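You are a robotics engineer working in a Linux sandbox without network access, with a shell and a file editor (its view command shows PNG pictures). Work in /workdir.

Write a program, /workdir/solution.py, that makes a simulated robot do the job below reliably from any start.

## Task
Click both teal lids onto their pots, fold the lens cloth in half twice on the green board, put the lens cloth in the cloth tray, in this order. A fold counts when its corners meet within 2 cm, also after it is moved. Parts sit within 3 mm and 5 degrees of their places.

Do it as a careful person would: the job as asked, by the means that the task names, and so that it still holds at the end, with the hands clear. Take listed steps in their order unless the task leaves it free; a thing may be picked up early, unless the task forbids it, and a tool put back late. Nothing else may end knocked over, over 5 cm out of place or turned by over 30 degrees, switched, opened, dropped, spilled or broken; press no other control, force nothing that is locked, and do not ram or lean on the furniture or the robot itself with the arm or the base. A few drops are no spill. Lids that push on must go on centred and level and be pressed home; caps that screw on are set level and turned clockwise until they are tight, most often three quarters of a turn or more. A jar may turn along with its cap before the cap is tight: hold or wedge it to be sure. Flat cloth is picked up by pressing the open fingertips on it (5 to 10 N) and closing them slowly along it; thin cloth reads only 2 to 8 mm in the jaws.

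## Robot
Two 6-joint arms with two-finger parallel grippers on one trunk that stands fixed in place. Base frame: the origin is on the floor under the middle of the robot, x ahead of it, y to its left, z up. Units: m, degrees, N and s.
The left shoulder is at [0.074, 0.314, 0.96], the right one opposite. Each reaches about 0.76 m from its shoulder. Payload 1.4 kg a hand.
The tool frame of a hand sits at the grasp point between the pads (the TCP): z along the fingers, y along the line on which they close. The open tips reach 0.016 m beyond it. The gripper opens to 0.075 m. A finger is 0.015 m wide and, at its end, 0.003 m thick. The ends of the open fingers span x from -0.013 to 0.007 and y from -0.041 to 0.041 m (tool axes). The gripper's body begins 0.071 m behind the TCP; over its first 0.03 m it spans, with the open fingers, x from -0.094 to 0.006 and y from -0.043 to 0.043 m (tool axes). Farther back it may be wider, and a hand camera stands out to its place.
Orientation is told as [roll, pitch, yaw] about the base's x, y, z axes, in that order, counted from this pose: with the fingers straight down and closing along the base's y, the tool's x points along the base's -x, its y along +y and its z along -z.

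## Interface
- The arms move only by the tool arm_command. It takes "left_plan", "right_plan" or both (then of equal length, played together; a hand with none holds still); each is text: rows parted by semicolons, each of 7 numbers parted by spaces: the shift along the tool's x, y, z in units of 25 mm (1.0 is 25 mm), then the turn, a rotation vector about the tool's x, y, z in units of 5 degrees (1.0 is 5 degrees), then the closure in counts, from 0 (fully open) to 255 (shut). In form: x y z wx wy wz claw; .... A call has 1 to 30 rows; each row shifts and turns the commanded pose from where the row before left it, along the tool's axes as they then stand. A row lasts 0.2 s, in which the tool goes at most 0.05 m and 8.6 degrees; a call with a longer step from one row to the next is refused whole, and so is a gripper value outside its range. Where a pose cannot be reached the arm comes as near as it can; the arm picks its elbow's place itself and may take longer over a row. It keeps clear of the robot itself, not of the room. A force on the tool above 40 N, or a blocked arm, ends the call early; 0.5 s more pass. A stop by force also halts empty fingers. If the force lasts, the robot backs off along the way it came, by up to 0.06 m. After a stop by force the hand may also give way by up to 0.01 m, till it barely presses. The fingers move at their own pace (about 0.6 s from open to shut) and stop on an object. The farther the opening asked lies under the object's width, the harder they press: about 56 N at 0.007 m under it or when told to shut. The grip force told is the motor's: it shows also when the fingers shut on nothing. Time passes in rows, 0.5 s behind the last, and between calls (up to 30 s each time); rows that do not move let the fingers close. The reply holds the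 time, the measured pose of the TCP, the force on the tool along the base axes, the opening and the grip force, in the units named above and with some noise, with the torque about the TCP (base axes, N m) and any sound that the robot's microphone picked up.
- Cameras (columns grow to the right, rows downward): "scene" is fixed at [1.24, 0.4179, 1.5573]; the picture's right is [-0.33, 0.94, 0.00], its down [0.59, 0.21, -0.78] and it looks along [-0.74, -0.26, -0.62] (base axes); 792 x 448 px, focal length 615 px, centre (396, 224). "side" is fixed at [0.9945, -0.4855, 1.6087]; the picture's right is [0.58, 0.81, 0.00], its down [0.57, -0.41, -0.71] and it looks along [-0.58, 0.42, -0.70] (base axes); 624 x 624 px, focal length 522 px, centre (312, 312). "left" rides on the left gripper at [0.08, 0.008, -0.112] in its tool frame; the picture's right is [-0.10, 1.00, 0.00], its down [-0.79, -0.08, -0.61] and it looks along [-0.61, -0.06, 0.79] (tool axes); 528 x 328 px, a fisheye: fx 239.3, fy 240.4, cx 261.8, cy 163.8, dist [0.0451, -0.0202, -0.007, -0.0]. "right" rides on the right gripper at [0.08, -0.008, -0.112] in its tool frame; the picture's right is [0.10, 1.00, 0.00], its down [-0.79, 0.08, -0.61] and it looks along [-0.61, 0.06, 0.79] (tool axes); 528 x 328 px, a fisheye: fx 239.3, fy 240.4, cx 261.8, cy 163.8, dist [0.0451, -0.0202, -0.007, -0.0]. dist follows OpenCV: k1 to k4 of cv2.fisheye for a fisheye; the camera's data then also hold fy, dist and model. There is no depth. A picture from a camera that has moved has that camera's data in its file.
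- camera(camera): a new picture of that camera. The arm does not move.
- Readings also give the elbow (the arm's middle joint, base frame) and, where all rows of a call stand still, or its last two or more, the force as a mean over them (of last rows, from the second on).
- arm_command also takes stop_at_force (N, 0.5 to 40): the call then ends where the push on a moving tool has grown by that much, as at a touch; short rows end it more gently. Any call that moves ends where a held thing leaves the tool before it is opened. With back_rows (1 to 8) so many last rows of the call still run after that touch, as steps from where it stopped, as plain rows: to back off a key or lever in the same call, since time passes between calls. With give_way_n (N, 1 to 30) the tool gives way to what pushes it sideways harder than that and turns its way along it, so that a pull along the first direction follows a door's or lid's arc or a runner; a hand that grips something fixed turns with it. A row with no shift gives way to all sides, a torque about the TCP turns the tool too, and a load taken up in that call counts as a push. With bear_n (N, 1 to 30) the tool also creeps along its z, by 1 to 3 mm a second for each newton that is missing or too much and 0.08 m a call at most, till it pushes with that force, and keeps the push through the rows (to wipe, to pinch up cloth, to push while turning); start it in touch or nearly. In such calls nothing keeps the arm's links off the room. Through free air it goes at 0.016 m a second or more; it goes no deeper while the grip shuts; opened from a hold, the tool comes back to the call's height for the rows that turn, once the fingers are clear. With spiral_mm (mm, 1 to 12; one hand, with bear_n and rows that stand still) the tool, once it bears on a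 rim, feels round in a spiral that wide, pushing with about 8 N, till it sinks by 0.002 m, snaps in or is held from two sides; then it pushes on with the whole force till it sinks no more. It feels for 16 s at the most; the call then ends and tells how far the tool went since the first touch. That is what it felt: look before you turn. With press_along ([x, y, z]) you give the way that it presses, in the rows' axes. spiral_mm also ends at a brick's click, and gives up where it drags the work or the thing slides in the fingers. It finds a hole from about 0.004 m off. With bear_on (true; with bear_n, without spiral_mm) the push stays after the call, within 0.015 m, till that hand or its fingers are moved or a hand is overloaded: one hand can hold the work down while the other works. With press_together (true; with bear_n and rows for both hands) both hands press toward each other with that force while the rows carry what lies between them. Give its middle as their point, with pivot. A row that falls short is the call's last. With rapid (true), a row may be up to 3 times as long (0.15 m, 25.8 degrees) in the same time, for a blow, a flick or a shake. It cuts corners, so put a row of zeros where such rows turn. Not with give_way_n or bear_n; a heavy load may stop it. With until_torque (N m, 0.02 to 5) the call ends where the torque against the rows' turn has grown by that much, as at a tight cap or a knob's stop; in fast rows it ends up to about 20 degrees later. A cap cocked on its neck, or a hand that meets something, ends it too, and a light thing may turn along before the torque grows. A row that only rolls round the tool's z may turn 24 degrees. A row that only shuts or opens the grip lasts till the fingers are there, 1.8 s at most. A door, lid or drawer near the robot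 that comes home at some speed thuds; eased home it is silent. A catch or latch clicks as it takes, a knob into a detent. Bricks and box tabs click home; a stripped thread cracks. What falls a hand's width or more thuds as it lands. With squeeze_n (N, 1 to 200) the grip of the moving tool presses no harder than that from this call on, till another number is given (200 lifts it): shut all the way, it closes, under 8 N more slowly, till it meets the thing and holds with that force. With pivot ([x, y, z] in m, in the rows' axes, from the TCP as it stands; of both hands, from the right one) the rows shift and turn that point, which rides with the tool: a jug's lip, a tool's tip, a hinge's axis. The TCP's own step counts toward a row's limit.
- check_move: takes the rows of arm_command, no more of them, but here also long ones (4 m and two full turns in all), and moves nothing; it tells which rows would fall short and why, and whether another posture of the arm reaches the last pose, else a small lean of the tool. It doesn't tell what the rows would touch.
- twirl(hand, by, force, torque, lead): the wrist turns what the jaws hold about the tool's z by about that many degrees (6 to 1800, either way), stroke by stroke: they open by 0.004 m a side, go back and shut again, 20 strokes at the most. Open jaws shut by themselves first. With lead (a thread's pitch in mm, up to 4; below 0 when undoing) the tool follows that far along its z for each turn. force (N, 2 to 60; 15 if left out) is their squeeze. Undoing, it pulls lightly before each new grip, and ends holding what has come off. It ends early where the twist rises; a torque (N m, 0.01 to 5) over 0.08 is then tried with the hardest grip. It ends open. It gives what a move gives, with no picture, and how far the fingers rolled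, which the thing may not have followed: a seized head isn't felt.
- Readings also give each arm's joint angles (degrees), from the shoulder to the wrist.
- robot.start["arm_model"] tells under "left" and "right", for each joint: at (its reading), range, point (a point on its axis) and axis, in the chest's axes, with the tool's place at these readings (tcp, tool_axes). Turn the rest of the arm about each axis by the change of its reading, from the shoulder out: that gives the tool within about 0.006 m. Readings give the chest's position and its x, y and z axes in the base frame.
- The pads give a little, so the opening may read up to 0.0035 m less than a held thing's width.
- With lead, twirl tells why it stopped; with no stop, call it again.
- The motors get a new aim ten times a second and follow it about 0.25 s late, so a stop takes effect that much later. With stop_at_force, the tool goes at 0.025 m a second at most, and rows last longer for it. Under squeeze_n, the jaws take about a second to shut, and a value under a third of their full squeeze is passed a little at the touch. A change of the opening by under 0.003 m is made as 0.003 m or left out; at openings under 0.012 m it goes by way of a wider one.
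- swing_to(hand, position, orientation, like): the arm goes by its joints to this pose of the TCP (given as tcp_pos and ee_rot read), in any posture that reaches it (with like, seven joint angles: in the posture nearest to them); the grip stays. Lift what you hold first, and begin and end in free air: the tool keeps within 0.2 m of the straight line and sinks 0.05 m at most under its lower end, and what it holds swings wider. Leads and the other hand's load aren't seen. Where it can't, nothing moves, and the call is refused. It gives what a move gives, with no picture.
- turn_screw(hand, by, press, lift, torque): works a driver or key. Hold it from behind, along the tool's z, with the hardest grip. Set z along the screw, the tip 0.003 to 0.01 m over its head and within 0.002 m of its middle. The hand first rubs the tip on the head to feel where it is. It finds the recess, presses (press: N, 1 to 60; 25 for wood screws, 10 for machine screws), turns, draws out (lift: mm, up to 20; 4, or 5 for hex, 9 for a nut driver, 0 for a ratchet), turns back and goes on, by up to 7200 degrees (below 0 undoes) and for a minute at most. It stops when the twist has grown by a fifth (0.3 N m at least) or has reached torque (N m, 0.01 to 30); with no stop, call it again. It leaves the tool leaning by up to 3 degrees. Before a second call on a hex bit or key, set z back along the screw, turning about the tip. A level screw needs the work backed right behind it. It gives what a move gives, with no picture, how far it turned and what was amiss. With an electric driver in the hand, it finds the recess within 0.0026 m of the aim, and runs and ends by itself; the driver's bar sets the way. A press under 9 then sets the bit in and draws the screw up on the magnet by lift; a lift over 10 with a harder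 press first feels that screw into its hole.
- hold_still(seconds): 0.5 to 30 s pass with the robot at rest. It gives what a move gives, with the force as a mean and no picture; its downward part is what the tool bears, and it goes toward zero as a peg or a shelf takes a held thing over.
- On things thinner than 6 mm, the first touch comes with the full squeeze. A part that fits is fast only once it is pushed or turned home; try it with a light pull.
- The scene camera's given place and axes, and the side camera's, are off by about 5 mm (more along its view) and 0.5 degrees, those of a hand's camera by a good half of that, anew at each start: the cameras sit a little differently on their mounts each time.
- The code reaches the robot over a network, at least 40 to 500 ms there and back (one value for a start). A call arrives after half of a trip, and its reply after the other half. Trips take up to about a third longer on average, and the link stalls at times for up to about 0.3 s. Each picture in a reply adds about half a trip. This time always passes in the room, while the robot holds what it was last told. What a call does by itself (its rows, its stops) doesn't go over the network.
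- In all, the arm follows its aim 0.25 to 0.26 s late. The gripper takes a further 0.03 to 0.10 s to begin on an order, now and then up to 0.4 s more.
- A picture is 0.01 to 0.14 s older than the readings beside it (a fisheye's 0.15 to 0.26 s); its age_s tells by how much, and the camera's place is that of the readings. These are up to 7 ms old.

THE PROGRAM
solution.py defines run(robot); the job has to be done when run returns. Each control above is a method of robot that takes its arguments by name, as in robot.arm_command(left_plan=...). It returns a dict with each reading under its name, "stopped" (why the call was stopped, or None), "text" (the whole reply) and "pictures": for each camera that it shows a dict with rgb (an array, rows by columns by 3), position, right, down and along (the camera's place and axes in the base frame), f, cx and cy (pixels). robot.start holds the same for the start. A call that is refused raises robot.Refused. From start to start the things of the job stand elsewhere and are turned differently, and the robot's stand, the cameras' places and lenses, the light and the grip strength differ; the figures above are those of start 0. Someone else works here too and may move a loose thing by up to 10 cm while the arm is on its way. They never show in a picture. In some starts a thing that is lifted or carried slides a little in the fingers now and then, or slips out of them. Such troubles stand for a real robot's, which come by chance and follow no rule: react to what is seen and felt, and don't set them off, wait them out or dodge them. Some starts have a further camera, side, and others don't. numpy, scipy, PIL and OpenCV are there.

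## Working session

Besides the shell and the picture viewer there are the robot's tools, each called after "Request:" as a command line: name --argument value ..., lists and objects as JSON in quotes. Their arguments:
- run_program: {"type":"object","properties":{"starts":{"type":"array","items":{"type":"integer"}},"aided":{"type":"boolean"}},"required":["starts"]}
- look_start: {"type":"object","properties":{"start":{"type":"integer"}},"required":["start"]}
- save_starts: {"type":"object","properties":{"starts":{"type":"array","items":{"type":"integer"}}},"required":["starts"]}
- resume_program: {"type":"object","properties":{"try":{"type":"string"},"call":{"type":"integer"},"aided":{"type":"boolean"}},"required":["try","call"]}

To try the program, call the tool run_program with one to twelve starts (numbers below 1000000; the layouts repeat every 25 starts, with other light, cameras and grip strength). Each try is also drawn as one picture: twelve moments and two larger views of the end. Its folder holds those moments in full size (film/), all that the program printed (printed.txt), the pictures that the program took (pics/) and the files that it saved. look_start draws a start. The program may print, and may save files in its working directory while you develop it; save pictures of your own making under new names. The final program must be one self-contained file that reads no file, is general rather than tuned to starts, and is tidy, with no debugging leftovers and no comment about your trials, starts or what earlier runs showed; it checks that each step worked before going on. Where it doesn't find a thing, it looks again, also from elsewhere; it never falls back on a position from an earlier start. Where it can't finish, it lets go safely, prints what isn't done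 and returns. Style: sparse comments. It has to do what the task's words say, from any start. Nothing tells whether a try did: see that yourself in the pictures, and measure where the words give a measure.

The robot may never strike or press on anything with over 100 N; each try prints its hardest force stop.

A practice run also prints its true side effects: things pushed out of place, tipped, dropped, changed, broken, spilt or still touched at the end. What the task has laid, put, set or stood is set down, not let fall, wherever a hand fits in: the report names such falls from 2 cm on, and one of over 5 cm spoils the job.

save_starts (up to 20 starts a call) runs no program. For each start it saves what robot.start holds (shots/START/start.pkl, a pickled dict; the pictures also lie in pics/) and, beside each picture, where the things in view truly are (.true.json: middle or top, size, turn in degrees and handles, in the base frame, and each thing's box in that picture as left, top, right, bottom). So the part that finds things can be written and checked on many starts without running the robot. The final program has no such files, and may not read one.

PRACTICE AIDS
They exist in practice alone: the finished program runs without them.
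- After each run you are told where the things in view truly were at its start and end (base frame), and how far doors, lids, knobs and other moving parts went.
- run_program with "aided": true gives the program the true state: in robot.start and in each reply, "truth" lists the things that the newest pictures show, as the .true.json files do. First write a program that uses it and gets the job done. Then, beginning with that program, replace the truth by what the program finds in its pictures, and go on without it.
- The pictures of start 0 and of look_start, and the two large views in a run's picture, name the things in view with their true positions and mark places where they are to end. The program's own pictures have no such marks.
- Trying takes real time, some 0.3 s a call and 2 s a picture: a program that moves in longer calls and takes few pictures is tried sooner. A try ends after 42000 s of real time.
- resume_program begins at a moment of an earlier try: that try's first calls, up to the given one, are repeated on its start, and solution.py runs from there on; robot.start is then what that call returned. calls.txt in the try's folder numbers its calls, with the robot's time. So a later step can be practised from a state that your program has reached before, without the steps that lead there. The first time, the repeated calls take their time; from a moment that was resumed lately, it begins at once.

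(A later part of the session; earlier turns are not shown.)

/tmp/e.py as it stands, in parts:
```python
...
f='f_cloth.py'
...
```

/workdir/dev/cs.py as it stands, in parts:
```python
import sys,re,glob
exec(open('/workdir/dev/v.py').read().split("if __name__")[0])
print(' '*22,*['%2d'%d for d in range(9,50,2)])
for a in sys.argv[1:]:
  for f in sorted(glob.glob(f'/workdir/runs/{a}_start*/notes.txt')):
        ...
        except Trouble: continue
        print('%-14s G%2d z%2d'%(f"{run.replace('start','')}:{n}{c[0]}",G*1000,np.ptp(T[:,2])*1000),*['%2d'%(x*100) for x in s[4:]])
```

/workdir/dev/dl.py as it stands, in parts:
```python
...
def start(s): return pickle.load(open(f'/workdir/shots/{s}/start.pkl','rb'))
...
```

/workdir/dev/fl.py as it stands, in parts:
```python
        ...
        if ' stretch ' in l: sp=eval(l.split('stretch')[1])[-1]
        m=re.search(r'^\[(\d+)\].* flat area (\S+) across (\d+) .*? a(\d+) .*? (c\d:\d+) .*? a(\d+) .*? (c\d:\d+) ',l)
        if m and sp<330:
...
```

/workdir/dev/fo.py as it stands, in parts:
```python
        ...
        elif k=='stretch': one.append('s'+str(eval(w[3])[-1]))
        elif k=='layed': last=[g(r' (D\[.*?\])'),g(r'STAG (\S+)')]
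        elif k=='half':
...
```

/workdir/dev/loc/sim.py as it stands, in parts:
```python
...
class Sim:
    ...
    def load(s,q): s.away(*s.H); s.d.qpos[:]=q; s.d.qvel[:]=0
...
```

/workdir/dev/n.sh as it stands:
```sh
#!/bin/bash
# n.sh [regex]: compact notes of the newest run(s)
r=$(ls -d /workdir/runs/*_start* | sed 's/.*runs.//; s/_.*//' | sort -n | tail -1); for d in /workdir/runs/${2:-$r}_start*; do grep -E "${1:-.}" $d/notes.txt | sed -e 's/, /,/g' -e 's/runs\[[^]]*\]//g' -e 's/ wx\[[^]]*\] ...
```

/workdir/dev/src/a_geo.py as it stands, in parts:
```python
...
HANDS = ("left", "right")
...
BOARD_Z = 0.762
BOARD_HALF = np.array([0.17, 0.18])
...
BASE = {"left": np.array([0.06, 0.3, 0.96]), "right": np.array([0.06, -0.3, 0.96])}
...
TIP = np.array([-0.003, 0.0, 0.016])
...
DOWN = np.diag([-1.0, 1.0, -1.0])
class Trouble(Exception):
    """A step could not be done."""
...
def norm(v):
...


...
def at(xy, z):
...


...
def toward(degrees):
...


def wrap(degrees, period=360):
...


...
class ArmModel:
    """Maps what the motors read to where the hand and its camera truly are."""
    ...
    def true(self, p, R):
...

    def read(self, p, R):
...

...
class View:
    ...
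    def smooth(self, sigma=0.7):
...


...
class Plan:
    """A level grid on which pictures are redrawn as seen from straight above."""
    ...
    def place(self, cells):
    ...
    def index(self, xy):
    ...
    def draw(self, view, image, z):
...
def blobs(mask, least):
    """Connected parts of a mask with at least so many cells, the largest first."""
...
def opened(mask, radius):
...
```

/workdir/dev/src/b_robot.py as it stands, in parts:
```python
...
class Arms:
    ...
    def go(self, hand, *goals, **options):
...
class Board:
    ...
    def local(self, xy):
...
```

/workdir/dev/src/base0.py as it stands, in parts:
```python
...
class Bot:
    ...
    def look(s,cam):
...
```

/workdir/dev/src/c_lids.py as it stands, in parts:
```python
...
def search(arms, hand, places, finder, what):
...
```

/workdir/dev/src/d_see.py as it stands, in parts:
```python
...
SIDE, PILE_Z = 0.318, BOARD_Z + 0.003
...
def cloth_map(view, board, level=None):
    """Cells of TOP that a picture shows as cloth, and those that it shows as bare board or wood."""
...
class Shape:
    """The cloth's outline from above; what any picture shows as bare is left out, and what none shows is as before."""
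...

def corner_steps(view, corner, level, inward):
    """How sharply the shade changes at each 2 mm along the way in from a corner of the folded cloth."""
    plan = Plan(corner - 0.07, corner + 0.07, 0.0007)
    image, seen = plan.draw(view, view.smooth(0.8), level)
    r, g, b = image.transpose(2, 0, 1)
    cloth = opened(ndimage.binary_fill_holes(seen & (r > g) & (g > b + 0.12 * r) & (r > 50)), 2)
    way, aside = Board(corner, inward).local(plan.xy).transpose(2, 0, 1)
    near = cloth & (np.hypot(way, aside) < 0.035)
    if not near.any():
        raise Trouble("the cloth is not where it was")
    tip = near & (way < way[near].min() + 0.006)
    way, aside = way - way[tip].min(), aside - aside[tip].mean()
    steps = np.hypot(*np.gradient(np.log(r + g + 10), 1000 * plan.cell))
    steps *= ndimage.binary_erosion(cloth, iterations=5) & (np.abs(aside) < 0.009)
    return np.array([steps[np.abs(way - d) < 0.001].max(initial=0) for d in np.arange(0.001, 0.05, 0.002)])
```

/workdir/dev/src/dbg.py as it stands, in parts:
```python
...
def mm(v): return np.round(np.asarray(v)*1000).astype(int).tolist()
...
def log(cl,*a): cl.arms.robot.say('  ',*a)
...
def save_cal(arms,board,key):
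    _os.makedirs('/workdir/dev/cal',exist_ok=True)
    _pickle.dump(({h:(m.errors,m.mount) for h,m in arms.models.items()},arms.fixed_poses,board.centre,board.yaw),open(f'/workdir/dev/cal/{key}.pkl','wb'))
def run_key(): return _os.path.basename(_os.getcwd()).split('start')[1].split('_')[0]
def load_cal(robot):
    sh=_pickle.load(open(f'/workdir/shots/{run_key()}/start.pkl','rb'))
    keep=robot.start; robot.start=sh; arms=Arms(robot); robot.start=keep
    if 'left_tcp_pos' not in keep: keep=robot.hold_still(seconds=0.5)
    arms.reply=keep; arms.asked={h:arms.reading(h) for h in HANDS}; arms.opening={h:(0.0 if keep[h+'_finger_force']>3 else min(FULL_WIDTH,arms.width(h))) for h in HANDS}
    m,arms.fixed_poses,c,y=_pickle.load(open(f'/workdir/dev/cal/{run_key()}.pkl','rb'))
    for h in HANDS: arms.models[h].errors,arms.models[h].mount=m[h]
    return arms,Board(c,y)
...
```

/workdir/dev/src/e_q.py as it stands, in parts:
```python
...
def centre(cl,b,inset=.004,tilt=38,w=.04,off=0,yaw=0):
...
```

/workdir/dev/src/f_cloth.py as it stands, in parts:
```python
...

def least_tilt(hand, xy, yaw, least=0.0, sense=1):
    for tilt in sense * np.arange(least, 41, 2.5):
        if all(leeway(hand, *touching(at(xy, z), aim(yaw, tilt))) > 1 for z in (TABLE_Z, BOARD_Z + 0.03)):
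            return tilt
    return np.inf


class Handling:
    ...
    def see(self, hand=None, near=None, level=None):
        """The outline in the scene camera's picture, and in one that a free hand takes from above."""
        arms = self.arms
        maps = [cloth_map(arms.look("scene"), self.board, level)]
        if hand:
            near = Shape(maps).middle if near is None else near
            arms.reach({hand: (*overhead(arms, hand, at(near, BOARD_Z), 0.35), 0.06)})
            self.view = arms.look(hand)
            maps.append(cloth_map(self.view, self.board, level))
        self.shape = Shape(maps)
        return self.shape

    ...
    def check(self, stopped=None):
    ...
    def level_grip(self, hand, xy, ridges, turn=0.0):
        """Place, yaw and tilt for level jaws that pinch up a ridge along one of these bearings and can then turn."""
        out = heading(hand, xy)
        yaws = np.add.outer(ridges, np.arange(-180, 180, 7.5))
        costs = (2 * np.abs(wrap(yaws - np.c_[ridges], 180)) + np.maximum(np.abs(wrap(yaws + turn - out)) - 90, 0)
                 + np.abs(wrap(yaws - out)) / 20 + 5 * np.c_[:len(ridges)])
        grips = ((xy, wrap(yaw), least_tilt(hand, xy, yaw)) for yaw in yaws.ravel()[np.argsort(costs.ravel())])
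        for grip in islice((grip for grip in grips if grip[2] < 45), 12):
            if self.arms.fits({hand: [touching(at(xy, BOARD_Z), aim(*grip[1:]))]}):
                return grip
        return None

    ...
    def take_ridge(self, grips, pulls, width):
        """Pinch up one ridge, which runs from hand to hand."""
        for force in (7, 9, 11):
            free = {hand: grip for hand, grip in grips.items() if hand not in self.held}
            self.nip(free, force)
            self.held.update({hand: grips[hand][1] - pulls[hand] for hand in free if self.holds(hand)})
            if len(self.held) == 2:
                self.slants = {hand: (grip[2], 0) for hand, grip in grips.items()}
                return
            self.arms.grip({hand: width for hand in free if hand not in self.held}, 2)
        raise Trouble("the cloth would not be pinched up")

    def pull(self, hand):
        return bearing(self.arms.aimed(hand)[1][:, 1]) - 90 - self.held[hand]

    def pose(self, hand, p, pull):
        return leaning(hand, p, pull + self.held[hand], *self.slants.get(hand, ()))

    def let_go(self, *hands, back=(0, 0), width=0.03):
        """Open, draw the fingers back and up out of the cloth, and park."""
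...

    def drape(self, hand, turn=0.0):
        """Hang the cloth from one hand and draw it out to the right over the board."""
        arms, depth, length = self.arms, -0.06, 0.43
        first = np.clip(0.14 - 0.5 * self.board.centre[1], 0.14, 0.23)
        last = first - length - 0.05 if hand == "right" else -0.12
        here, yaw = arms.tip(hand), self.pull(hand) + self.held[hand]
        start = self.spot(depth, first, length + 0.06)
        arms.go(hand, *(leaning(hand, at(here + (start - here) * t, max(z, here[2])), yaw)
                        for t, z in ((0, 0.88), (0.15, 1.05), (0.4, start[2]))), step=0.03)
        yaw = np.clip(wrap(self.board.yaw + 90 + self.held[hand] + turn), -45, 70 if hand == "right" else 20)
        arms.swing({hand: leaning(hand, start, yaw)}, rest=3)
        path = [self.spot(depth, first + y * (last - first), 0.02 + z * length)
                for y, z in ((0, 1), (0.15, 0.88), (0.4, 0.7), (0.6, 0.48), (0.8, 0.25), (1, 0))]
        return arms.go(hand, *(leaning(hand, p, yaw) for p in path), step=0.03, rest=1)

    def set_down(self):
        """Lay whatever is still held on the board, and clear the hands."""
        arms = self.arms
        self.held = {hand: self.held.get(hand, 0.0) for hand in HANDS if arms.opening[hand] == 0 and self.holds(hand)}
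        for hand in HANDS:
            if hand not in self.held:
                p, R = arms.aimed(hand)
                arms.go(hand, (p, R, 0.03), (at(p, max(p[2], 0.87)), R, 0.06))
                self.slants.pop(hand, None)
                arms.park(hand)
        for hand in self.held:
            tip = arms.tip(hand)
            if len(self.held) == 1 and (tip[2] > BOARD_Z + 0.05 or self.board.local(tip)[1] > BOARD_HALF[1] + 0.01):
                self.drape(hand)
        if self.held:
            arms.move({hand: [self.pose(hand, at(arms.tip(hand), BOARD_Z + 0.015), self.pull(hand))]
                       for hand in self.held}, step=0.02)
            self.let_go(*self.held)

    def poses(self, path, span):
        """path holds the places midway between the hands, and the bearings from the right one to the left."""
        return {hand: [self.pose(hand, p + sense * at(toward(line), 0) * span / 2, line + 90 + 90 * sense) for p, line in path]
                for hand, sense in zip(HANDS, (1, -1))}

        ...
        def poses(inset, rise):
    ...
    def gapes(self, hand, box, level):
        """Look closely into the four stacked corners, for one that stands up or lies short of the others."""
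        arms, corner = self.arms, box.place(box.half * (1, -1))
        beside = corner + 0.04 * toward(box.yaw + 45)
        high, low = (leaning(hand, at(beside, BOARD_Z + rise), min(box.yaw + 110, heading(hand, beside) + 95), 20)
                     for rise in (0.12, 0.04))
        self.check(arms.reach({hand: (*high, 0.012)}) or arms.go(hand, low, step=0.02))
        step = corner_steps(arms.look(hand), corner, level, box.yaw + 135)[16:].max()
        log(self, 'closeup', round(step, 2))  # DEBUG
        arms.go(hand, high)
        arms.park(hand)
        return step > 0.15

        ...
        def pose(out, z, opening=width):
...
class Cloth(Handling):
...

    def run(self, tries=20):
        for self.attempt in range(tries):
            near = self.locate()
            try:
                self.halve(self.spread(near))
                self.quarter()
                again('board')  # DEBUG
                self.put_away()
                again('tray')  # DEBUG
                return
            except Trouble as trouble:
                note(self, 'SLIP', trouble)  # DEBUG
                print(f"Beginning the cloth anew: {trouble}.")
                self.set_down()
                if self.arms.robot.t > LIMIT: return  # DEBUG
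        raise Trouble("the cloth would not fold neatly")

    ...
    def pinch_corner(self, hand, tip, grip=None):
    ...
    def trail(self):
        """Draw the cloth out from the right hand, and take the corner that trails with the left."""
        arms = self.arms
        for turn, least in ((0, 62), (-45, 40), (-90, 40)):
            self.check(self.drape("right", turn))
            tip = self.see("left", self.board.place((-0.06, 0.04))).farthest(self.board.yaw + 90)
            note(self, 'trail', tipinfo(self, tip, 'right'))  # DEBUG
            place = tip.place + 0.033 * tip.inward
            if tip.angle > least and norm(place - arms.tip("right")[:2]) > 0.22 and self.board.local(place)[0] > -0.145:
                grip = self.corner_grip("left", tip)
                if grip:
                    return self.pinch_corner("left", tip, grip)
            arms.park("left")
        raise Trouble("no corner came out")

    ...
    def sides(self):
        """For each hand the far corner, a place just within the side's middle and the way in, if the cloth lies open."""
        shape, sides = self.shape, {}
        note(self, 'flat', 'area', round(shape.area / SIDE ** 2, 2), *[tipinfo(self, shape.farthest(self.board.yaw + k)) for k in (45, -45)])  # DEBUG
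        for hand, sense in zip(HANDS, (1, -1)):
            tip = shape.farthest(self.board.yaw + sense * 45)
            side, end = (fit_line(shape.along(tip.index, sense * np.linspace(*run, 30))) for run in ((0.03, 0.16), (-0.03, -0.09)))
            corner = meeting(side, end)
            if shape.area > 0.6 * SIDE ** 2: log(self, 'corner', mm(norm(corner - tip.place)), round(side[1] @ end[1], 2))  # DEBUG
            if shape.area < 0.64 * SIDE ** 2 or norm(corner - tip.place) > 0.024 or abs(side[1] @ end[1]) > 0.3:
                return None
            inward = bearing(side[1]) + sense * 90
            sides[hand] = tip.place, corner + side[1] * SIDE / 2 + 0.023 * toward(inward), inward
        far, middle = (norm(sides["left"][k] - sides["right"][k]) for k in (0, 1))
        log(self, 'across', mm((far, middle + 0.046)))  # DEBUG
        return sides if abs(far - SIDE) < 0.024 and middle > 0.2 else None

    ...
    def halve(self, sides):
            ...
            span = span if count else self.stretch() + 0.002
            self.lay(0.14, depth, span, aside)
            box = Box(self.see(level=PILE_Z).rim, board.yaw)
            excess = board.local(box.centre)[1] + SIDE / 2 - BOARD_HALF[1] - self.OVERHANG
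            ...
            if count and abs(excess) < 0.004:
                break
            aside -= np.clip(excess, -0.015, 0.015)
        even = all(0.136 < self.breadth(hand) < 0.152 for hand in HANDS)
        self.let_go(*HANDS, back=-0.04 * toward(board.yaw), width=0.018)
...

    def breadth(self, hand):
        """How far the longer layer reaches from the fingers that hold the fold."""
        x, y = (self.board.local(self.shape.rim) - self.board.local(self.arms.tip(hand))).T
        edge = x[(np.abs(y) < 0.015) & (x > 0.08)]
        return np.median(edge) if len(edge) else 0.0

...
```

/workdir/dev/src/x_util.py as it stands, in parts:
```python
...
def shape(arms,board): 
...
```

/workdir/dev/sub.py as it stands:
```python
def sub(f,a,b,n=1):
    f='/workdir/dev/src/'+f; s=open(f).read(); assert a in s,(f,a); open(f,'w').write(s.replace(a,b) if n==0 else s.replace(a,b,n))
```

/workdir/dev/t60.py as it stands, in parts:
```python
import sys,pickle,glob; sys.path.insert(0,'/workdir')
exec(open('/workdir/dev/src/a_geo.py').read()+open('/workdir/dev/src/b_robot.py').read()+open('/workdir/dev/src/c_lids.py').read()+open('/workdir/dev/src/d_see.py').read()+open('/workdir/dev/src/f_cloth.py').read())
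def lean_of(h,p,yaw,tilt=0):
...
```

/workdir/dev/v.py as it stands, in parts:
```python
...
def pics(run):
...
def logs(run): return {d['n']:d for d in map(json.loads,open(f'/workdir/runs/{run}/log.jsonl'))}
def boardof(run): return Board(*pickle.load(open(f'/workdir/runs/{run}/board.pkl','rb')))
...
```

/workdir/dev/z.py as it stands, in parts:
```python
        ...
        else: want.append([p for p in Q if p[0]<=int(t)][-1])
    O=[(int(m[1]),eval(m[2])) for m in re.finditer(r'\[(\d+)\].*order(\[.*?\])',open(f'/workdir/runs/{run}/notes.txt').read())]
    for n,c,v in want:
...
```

View /workdir/dev/s1.png

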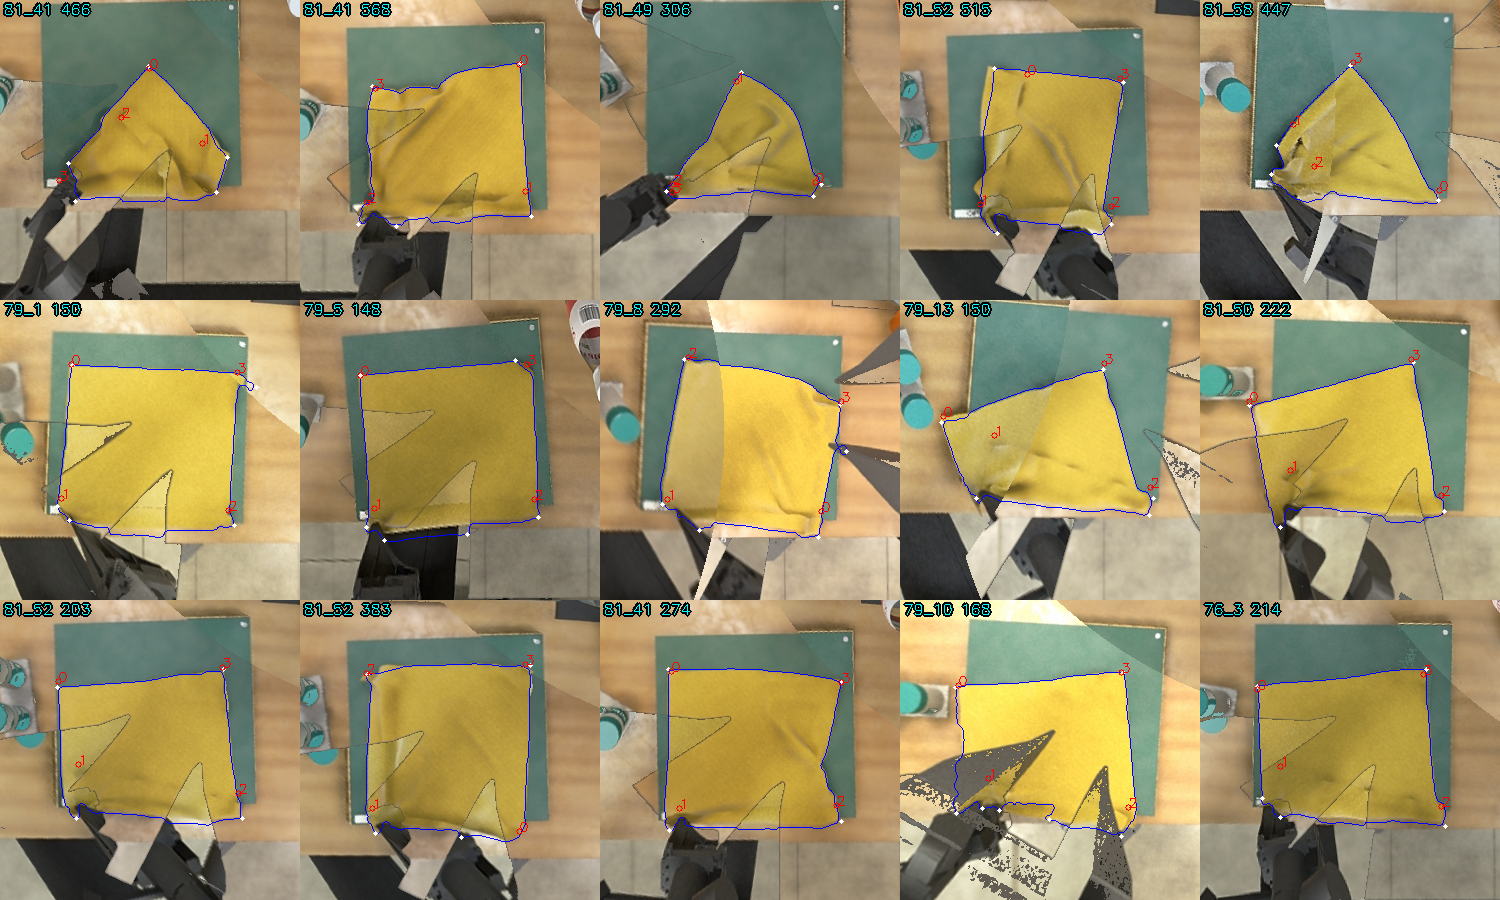

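```bash
cd /workdir/dev; cat > /tmp/t.py <<'E'
import sys,glob,re
exec(open('/workdir/dev/v.py').read().split("if __name__")[0])
from multiprocessing import Pool
def job(run):
    B=boardof(run); L=logs(run); P=pics(run); key=run.split('start')[1]; N=open(f'/workdir/runs/{run}/notes.txt').read().splitlines(); out=[]
    m=pickle.load(open(f'/workdir/dev/cal/{key}.pkl','rb'))[0]; st=pickle.load(open(f'/workdir/shots/{int(key)%25}/start.pkl','rb')); M={h:ArmModel(h,st) for h in HANDS}
    for h in HANDS: M[h].errors,M[h].mount=m[h]
    def tip(n,h):
        while h+'_ee_rot' not in L[n]: n-=1
        R=Rotation.from_euler('xyz',L[n][h+'_ee_rot'],degrees=True).as_matrix()@DOWN; p,R=M[h].true(np.array(L[n][h+'_tcp_pos']),R); return (p+R@TIP)[:2]
    N=[l for l in N if 'hung' not in l]
    for l,nx in zip(N,N[1:]):
        n=int(l[1:l.index(']')])
        if ' flat area' in l: far=round(1000*norm(B.place(np.array(eval(re.search(r'tip(\[.*?\])',l)[1]))/1000)-tip(n,'left'))),re.search(r'area (\S+)',l)[1][1:]
        if 'layed' in l and 'layed' not in nx:
            v=[p for p in P if p[0]<=n][-1][2]; S=Shape([cloth_map(v,B,PILE_Z)]); D=[]
            for h,s in zip(HANDS,(1,-1)):
                x,y=(B.local(S.rim)-B.local(tip(n,h))).T; e=x[(abs(y+s*.025)<.015)&(x>.08)]; D.append(round(1000*np.median(e)) if len(e) else 0)
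            G=eval(re.search(r'STAG (\S+)',l)[1]); out.append((max(map(norm,np.array(G)[:,:2])),f"{run[1:].replace('start','')}:{n} {D[0]},{D[1]}/{far[0]}"+f' {[g[:2] for g in G]}'.replace(', ',',')))
    return out
R=sorted(sum(Pool(4).map(job,[f.split('/')[-1] for k in(176,179,181) for f in glob.glob(f'/workdir/runs/{k}_start*')]),[]))
print(' '.join(s.split()[1] for g,s in R if g<11)); print('\n'.join(s for g,s in R if g>=11))
E
python3 /tmp/t.py; python3 fo.py 2 181 | grep -v ':[0-9]*$' | cut -c1-140 | tail -n 27; python3 cs.py 181 | cut -c1-22,47-
```

```text
145,145/258 147,148/281 143,146/272 139,143/270 145,149/270 144,147/264 140,149/234 144,147/259 145,148/267 143,146/253 143,144/239 142,145/270 144,146/262 147,147/276 144,145/273 144,144/271 147,142/233 148,145/265 147,147/279 142,148/245 146,143/287 149,143/222 140,143/263 143,145/279 142,146/268 135,142/260 142,148/279 143,144/248 139,145/277
76_19:374 142,138/267 [[-1,-1],[11,0]]
81_46:421 142,147/226 [[5,12],[1,1]]
81_58:229 135,142/246 [[-11,-10],[-1,-2]]
81_45:365 147,143/285 [[3,-6],[-9,-12]]
79_10:375 145,148/268 [[-10,-12],[0,0]]
76_15:385 146,145/256 [[5,15],[5,0]]
79_22:410 146,144/268 [[-1,17],[4,11]]
79_5:306 147,144/268 [[-14,-10],[2,2]]
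76_3:433 146,144/252 [[6,17],[6,-3]]
76_16:379 159,145/281 [[18,-11],[-2,-5]]
79_14:202 145,142/268 [[-11,-19],[2,7]]
79_9:193 134,143/254 [[-22,1],[-1,6]]
79_9:413 137,146/258 [[27,-7],[2,-6]]
79_8:445 146,157/281 [[-9,-22],[-35,-15]]
79_6:214 143,158/245 [[0,15],[35,19]]
76_0:368 146,160/274 [[-4,17],[39,14]]
81_52:426 159,145/272 [[-49,-2],[4,12]]
81_41:306 147,129/273 [[-2,-6],[-13,-66]]
76_3:279 0,150/218 [[-135,84],[-15,99]]
81_50:259 0,156/186 [[-158,72],[-96,70]]
81_52:257 0,148/217 [[-153,119],[12,101]]
79_10:218 0,149/213 [[-169,124],[-22,104]]
    Q11[304] wx[163,163] wy[158,160] rag2 [[1,-3,1],[5,3,0],[-4,-2,-1],[-2,2,-1]] 
    Q11[335] wx[163,163] wy[158,158] rag2 [[1,-3,1],[5,3,1],[-4,-2,-1],[-2,2,-1]] w38 
    T7[366] wx[161,157] wy[157,157] rag5 [[1,-2,2],[2,2,2],[-2,-1,-2],[-1,0,-2]]
45:337 j13 w19 r148/-25 
    Q15[437] wx[159,154] wy[162,154] rag4 [[1,-5,9],[4,6,1],[-5,-1,-5],[0,0,-5]] 
    Q16[468] wx[162,156] wy[166,154] rag4 [[1,-8,6],[5,7,-1],[-6,0,-3],[0,1,-3]] w26 
    T22[496] wx[152,164] wy[159,160] rag4 [[4,-2,3],[7,11,3],[-8,-4,-4],[-3,-4,-2]]
46:402 j16 w20 r135/10 
    Q31[487] wx[162,163] wy[158,157] rag2 [[-1,0,-2],[-12,4,17],[6,-3,-7],[7,-1,-7]] 
    Q23[511]    [[1,-2,1],[-11,2,11],[5,-1,-6],[5,0,-6]]
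49:420 j15 w20 r138/7 
    Q21[512] wx[163,159] wy[166,163] rag3 [[3,-10,-4],[-11,1,9],[3,0,-4],[4,9,-2]] 
    Q19[543] wx[162,160] wy[166,163] rag3 [[2,-10,-3],[-8,1,8],[2,0,-3],[3,9,-1]] w32 
    T32[573] wx[158,158] wy[188,170] rag8 [[0,-12,-3],[0,18,8],[-1,-6,-4],[1,1,-1]]
50:371 j15 w20 r141/-25 
    Q46[459] wx[160,158] wy[158,156] rag1 [[7,-7,0],[-16,23,17],[3,-9,-9],[7,-6,-9]] 
    Q32[483]    [[6,-5,1],[-13,16,11],[2,-7,-6],[6,-4,-6]]
52:648 j12 w19 r149/-25 
    Q20[734] wx[161,158] wy[165,162] rag2 [[-1,-5,2],[-3,5,8],[3,-2,-9],[1,2,-1]] 
    Q19[758]    [[-1,-6,-1],[-4,5,9],[2,-2,-8],[3,2,-1]]
53:224 j15 w27 r140/-25 
    Q13[316] wx[164,161] wy[164,147] rag5 [[5,-8,1],[-5,-1,2],[1,5,-2],[-1,3,-1]] 
    Q13[347] wx[170,164] wy[164,149] rag6 [[5,-6,1],[-5,-3,2],[1,6,-1],[-1,3,-1]]
53:455 j15 w19 r145/-22 
    Q14[546] wx[164,162] wy[163,155] rag3 [[0,-6,-3],[3,4,7],[-2,1,-3],[-1,1,-2]] 
    Q13[577] wx[168,164] wy[165,158] rag3 [[0,-6,-2],[3,4,6],[-2,1,-3],[0,1,-2]] w27 
    T13[605] wx[166,168] wy[160,160] rag2 [[-1,-3,-2],[4,4,7],[-2,0,-3],[-2,-1,-3]]
                       25 27 29 31 33 35 37 39 41 43 45 47 49
181_40:363r    G11 z 6  1  2  2  1  1  1  1  1  1  1  1  1  1
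181_40:410l    G10 z 4  1  1  1  1  1  1  1  1  1  1  1  1  1
181_43:323r    G 6 z 2  2  1  2  1  1  1  1  1  1  1  1  1  1
181_43:365l    G 5 z 3  2  2  3  3  3  2  1  2  2  1  1  1  1
181_44:326r    G10 z 1  2  3  3  2  2  2  1  1  2  2  2  1  1
181_44:371l    G 7 z 4  0  0  0  0  0  0  0  0  0  0  0  0  1
181_45:459r    G16 z 8  3  2  2  2  1  0  0  0  0  0  0  0  0
181_45:501l    G22 z 7  0  0  0  0  0  0  0  0  0  0  0  0  0
181_45:524l    G22 z 7  0  0  0  0  0  0  0  0  0  0  0  0  0
181_46:509r    G22 z16 19 16 24 23 17  2  2  1  1  1  1  1  1
181_49:534r    G19 z11 10 11 12 11 10  5  1  1  1  1  1  1  1
181_50:481r    G32 z16  2  2  4  5 15 19 18 11 14 12  7  7  7
181_52:756r    G18 z16 29 31 33 34 23  5  2  2  1  2  2  1  1
181_53:338r    G12 z 3  2  2  2  3  3  2  1  2  2  3  2  1  1
181_53:568r    G13 z 9  4  2  2  1  1  1  1  1  1  2  1  1  2
181_53:610l    G12 z10  0  0  0  0  0  5  5  7 20 22 13  9  6
```

```bash
cd /workdir/dev; C=40 ./n.sh closeup 181 | tr '\n' ' '; python3 v.py raw 4 396 181_40:410 181_44:371 181_45:501 181_53:610 181_45:459 181_49:534 181_50:481 181_52:756; grep -h " pat " ../runs/181_start5[02]/notes.txt | cut -c1-60
```

```text
[363] closeup 0.02 [410] closeup 0.02 [323] closeup 0.02 [365] closeup 0.03 [326] closeup 0.02 [371] closeup 0.02 [459] closeup 0.01 [501] closeup 0.31 [524] closeup 0.29 [509] closeup 0.18 [534] closeup 0.1 [481] closeup 0.2 [756] closeup 0.23 [338] closeup 0.04 [568] closeup 0.02 [610] closeup 0.08 [402] t712    pat [[1, 0, 4], [1, -1, 5]]
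[407] t719    pat [[1, -1, 4], [1, 2, 5]]
[464] t812    pat [[1, 0, 5]]
[469] t818    pat [[0, 0, 6]]
[474] t825    pat [[0, -1, 5]]
[682] t1024    pat [[1, 1, 4], [3, 1, 5]]
[687] t1030    pat [[1, 0, 5], [2, 2, 5]]
[739] t1098    pat [[1, 0, 5]]
[744] t1104    pat [[1, -1, 6]]
[749] t1110    pat [[2, -1, 6]]
```

View /workdir/dev/s1.png

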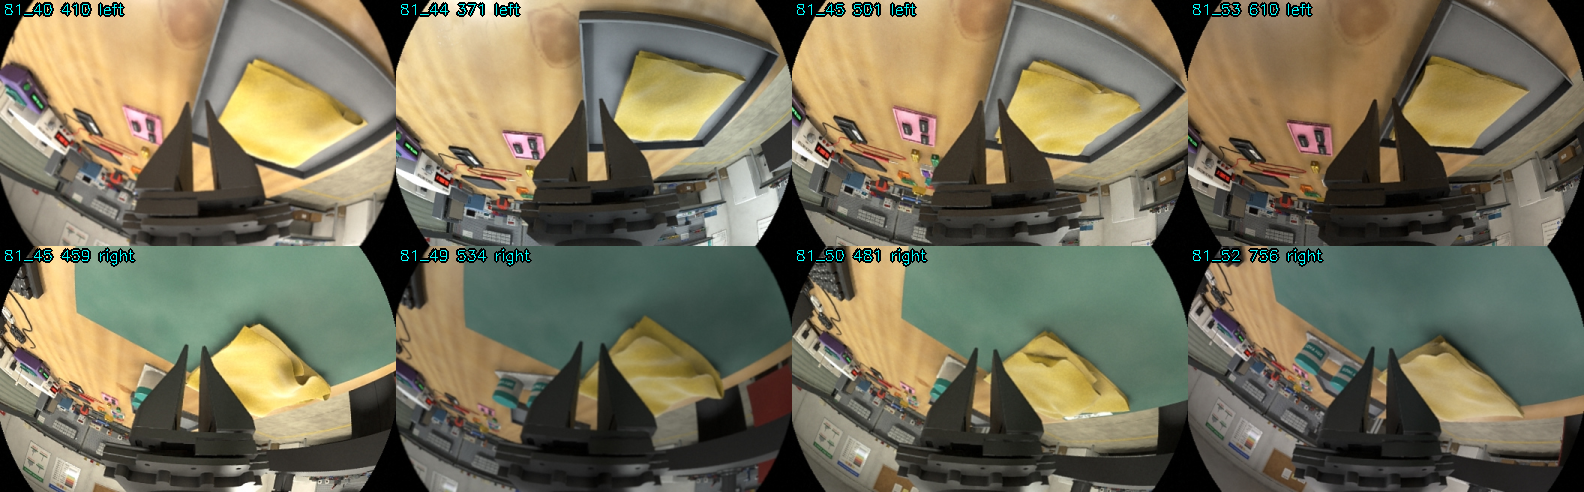

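```bash
cd /workdir/dev; cat > /tmp/e.py <<'E'
from sub import sub
s=open('src/d_see.py').read(); s=s[:s.index('def corner_steps')]+'''def corner_faults(view, corner, level, inward):
    """How much wider than square the folded cloth's corner is, and the sharpest step in shade well within it."""
    plan = Plan(corner - 0.08, corner + 0.08, 0.0007)
    image, seen = plan.draw(view, view.smooth(0.8), level)
    r, g, b = image.transpose(2, 0, 1)
    way, aside = Board(corner, inward).local(plan.xy).transpose(2, 0, 1)
    yellow, within = (g - b) / (r + 8), np.hypot(way - 0.05, aside) < 0.015
    parts = blobs(opened(seen & (r > g) & (yellow > 0.5 * np.median(yellow[within])), 3), 1000)
    cloth = ndimage.binary_fill_holes(max(parts, key=lambda part: part[within].sum(), default=within))
    tip = cloth & (way < way[cloth].min() + 0.006)
    if abs(way[tip].min()) > 0.03:
        raise Trouble("the cloth is not where it was")
    way -= way[tip].min()
    cut = aside[cloth & (np.abs(way - 0.02) < plan.cell)]
    steps = np.hypot(*np.gradient(np.log(r + g + 10), 1000 * plan.cell))
    inner = ndimage.binary_erosion(cloth, iterations=5) & (np.abs(aside - aside[tip].mean()) < 0.009)
    return np.ptp(cut) - 0.04, steps[inner & (way > 0.032) & (way < 0.05)].max(initial=0)
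'''
open('src/d_see.py','w').write(s)
s=open('cs.py').read().replace('corner_steps','corner_faults').replace("print(' '*22,*['%2d'%d for d in range(9,50,2)])\n",'').replace("*['%2d'%(x*100) for x in s[4:]])","'e%d s%d'%(s[0]*1000,s[1]*100),end=' | ')").replace('%-14s','%s')
open('cs.py','w').write(s)
E
PYTHONPATH=. python3 /tmp/e.py; python3 cs.py 176 177 178 179 180 181
```

```text
176_0:249r G11 z10 e1 s16 | 176_0:430r G33 z18 e7 s14 | 176_15:249r G22 z20 e5 s22 | 176_15:453r G26 z22 e0 s25 | 176_16:246r G32 z25 e12 s26 | 176_17:367r G14 z14 e14 s0 | 176_18:274r G15 z13 e8 s2 | 176_2:286r G11 z 8 e14 s2 | 176_21:315r G17 z 7 e9 s15 | 176_3:496r G15 z12 e3 s2 | 176_4:419r G20 z 8 e8 s7 | 177_16:27r G29 z 3 e16 s2 | 178_16:32r G15 z 4 e9 s2 | 179_10:467r G24 z15 e6 s36 | 179_14:296r G16 z 2 e0 s39 | 179_6:460r G13 z 8 e7 s7 | 179_7:272r G13 z 4 e11 s55 | 180_5:48r G41 z10 e32 s2 | 181_40:363r G11 z 6 e8 s1 | 181_40:410l G10 z 4 e8 s1 | 181_43:323r G 6 z 2 e5 s1 | 181_43:365l G 5 z 3 e2 s3 | 181_44:326r G10 z 1 e5 s2 | 181_44:371l G 7 z 4 e1 s2 | 181_45:459r G16 z 8 e6 s1 | 181_45:501l G22 z 7 e12 s2 | 181_45:524l G22 z 7 e12 s1 | 181_46:509r G22 z16 e3 s18 | 181_49:534r G19 z11 e7 s9 | 181_50:481r G32 z16 e4 s19 | 181_52:756r G18 z16 e0 s25 | 181_53:338r G12 z 3 e0 s3 | 181_53:568r G13 z 9 e3 s2 | 181_53:610l G12 z10 e6 s2 | 
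```

```bash
cd /workdir/dev; cat > /tmp/e.py <<'E'
from sub import sub
f='f_cloth.py'
sub(f,"edge = x[(np.abs(y) < 0.015) & (x > 0.08)]",'edge = x[(np.abs(y + (0.025 if hand == "left" else -0.025)) < 0.015) & (x > 0.08)]')
sub(f,'0.136 < self.breadth(hand) < 0.152','0.136 < self.breadth(hand) < 0.154')
sub(f,'''        step = corner_steps(arms.look(hand), corner, level, box.yaw + 135)[16:].max()
        log(self, 'closeup', round(step, 2))  # DEBUG''','''        excess, step = corner_faults(arms.look(hand), corner, level, box.yaw + 135)
        log(self, 'closeup', mm(excess), round(step, 2))  # DEBUG''')
sub(f,'return step > 0.15','return excess > 0.0115 or step > 0.15')
sub(f,'''        return sides if abs(far - SIDE) < 0.024 and middle > 0.2 else None''','''        length = norm(sides["left"][0] - self.arms.tip("left")[:2])
        return sides if abs(far - SIDE) < 0.024 and middle > 0.2 and length > 0.222 else None''')
sub(f,'''def least_tilt(hand, xy, yaw, least=0.0, sense=1):
    for tilt in sense * np.arange(least, 41, 2.5):''','''def least_tilt(hand, xy, yaw, most):
    for tilt in np.arange(0, most + 1, 2.5):''')
sub(f,'''        grips = ((xy, wrap(yaw), least_tilt(hand, xy, yaw)) for yaw in yaws.ravel()[np.argsort(costs.ravel())])
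        for grip in islice((grip for grip in grips if grip[2] < 45), 12):''','''        grips = ((xy, wrap(yaw), least_tilt(hand, xy, yaw, most))
                 for most in (40, 55) for yaw in yaws.ravel()[np.argsort(costs.ravel())])
        for grip in islice((grip for grip in grips if grip[2] < np.inf), 12):''')
sub(f,'''    def drape(self, hand, turn=0.0):
        """Hang the cloth from one hand and draw it out to the right over the board."""
        arms, depth, length = self.arms, -0.06, 0.43
        first = np.clip(0.14 - 0.5 * self.board.centre[1], 0.14, 0.23)
''','''    def drape(self, hand, turn=0.0, aside=0.0):
        """Hang the cloth from one hand and draw it out to the right over the board."""
        arms, depth, length = self.arms, np.clip(0.47 - self.board.centre[0], -0.09, -0.06), 0.43
        first = np.clip(0.14 - 0.5 * self.board.centre[1], 0.14, 0.23) + aside
''')
sub(f,'''        arms = self.arms
        for turn, least in ((0, 62), (-45, 40), (-90, 40)):
            self.check(self.drape("right", turn))''','''        arms, aside = self.arms, 0.0
        for turn, least in ((0, 62), (-45, 40), (-90, 40)):
            self.check(self.drape("right", turn, aside))''')
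sub(f,'''                    return self.pinch_corner("left", tip, grip)
''','''                    return self.pinch_corner("left", tip, grip)
                aside = min(aside + 0.06, 0.1)
''')
s=open('src/'+f).read(); a=s.index('        for hand in self.held:\n            tip = arms.tip(hand)'); b=s.index('    def poses(')
s=s[:a]+'''        if len(self.held) == 2:
            self.let_go("left")
        for hand in list(self.held):
            tip = arms.tip(hand)
            # Cloth that lies mostly at the table's edge would slide off it.
            if (tip[2] > BOARD_Z + 0.03 or self.board.local(tip)[1] > BOARD_HALF[1] + 0.01
                    or self.board.local(self.shape.middle)[0] < -0.085):
                self.drape(hand)
                self.free_corner = -90
            arms.go(hand, self.pose(hand, at(arms.tip(hand), BOARD_Z + 0.015), self.pull(hand)), step=0.02)
            self.let_go(hand)

'''+s[b:]
open('src/'+f,'w').write(s)
sub(f,'tries=20','tries=24')
E
PYTHONPATH=. python3 /tmp/e.py; grep -n "least_tilt" src/[a-f]_{geo,robot,lids,see,cloth}.py 2>/dev/null; head -4 ../runs/181_start4[01]/notes.txt | cut -c1-120; grep -c . ../runs/181_start40/calls.txt; python3 - <<'E'
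import json
for s in(40,43):
    t=0
    for l in open(f'/workdir/runs/181_start{s}/log.jsonl'):
        d=json.loads(l)
        if 'time' in d:
            if d['time']-t>9: print(s,d['n'],d['call'],round(d['time']-t),end=' | ')
            t=d['time']
E
cat > /tmp/t.py <<'E'
exec(open('/workdir/dev/v.py').read().split("if __name__")[0])
for r in(.56,.58,.6,.62,.64,.66,.68):
    xy=BASE['left'][:2]+r*toward(-38); print(r,[least_tilt('left',xy,-38+d,55) for d in(0,15,30,45)])
E
python3 /tmp/t.py
```

```text
src/f_cloth.py:27:def least_tilt(hand, xy, yaw, most):
src/f_cloth.py:105:        grips = ((xy, wrap(yaw), least_tilt(hand, xy, yaw, most))
==> ../runs/181_start40/notes.txt <==
[42] t64 calibrated True
[52] t80 at lid left tip [499, 122, 757] F [-1.8, 0.1, 0.4] w 0.068 
[52] t80    off [-2, 1, -1]
[57] t87    in hand [-5, 0, 9] [-7, 0, 11] [-0.1 -1.5  0. ] 0.81 1

==> ../runs/181_start41/notes.txt <==
[42] t68 calibrated True
[62] t99 at lid left tip [396, 133, 755] F [1.2, 0.4, 3.3] w 0.0679 
[62] t99    off [0, -1, 1]
[67] t107    in hand [-1, 0, 8] [-4, 0, 9] [ 0.3 -1.5  0. ] 0.9 1
412
0.56 [np.float64(22.5), np.float64(22.5), np.float64(25.0), np.float64(27.5)]
0.58 [np.float64(27.5), np.float64(27.5), np.float64(30.0), np.float64(35.0)]
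0.6 [np.float64(32.5), np.float64(32.5), np.float64(35.0), np.float64(40.0)]
0.62 [np.float64(35.0), np.float64(37.5), np.float64(40.0), np.float64(47.5)]
0.64 [np.float64(40.0), np.float64(42.5), np.float64(45.0), np.float64(55.0)]
0.66 [np.float64(45.0), np.float64(47.5), np.float64(50.0), inf]
0.68 [np.float64(50.0), np.float64(52.5), inf, inf]
```

```bash
cd /workdir/dev; wc -l src/*.py; python3 und.py; cat x; cat fin
```

```text
   329 src/a_geo.py
   292 src/b_robot.py
    81 src/base0.py
   378 src/c_lids.py
   346 src/c_old3.py
   364 src/c_old4.py
    28 src/cam0.py
    95 src/d_old2.py
   121 src/d_old4.py
   146 src/d_old5.py
   153 src/d_see.py
   109 src/dbg.py
    60 src/dbg_old2.py
    10 src/e_a.py
     7 src/e_b.py
    10 src/e_c.py
    17 src/e_cal.py
     9 src/e_cal2.py
    15 src/e_d.py
     5 src/e_d2.py
     5 src/e_l.py
    19 src/e_l2.py
     3 src/e_p.py
   104 src/e_p0.py
   171 src/e_q.py
   220 src/e_q_old.py
     7 src/e_s.py
     8 src/e_t.py
   617 src/f_cloth.py
   604 src/f_new_rot.py
   181 src/f_old.py
   481 src/f_old10.py
   514 src/f_old11.py
   515 src/f_old12.py
   577 src/f_old13.py
   547 src/f_old14.py
   230 src/f_old2.py
   401 src/f_old3.py
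   451 src/f_old4.py
   441 src/f_old5.py
   446 src/f_old6.py
   473 src/f_old7.py
   442 src/f_old8.py
   447 src/f_old9.py
   125 src/g_j.py
    19 src/g_k.py
    27 src/g_m.py
    16 src/g_p.py
   388 src/g_s.py
    17 src/g_t1.py
    44 src/g_u.py
    21 src/g_var.py
    33 src/h_run.py
    47 src/x_util.py
 11216 total
undefined set() unused ['closeups', 'corners_now', 'reheld']
#!/bin/bash
cd /workdir/dev; printf 'def run(robot):\n    global LIMIT\n    arms,board=begin(robot); cl=Cloth(arms,board); %s\n' "$1" > src/e_p.py; ./b $2 e_p.py
#!/bin/bash
# the final file, without the development lines
cd /workdir/dev/src; cat a_geo.py b_robot.py c_lids.py d_see.py f_cloth.py h_run.py | grep -v '# DEBUG$' > /workdir/solution.py; python3 -m py_compile /workdir/solution.py && echo built final; python3 -m pyflakes /workdir/solution.py 2>/dev/null; grep -nE "\b(mm|note|log|say|again|LIMIT)\(" /workdir/solution.py | grep -v np.log
```

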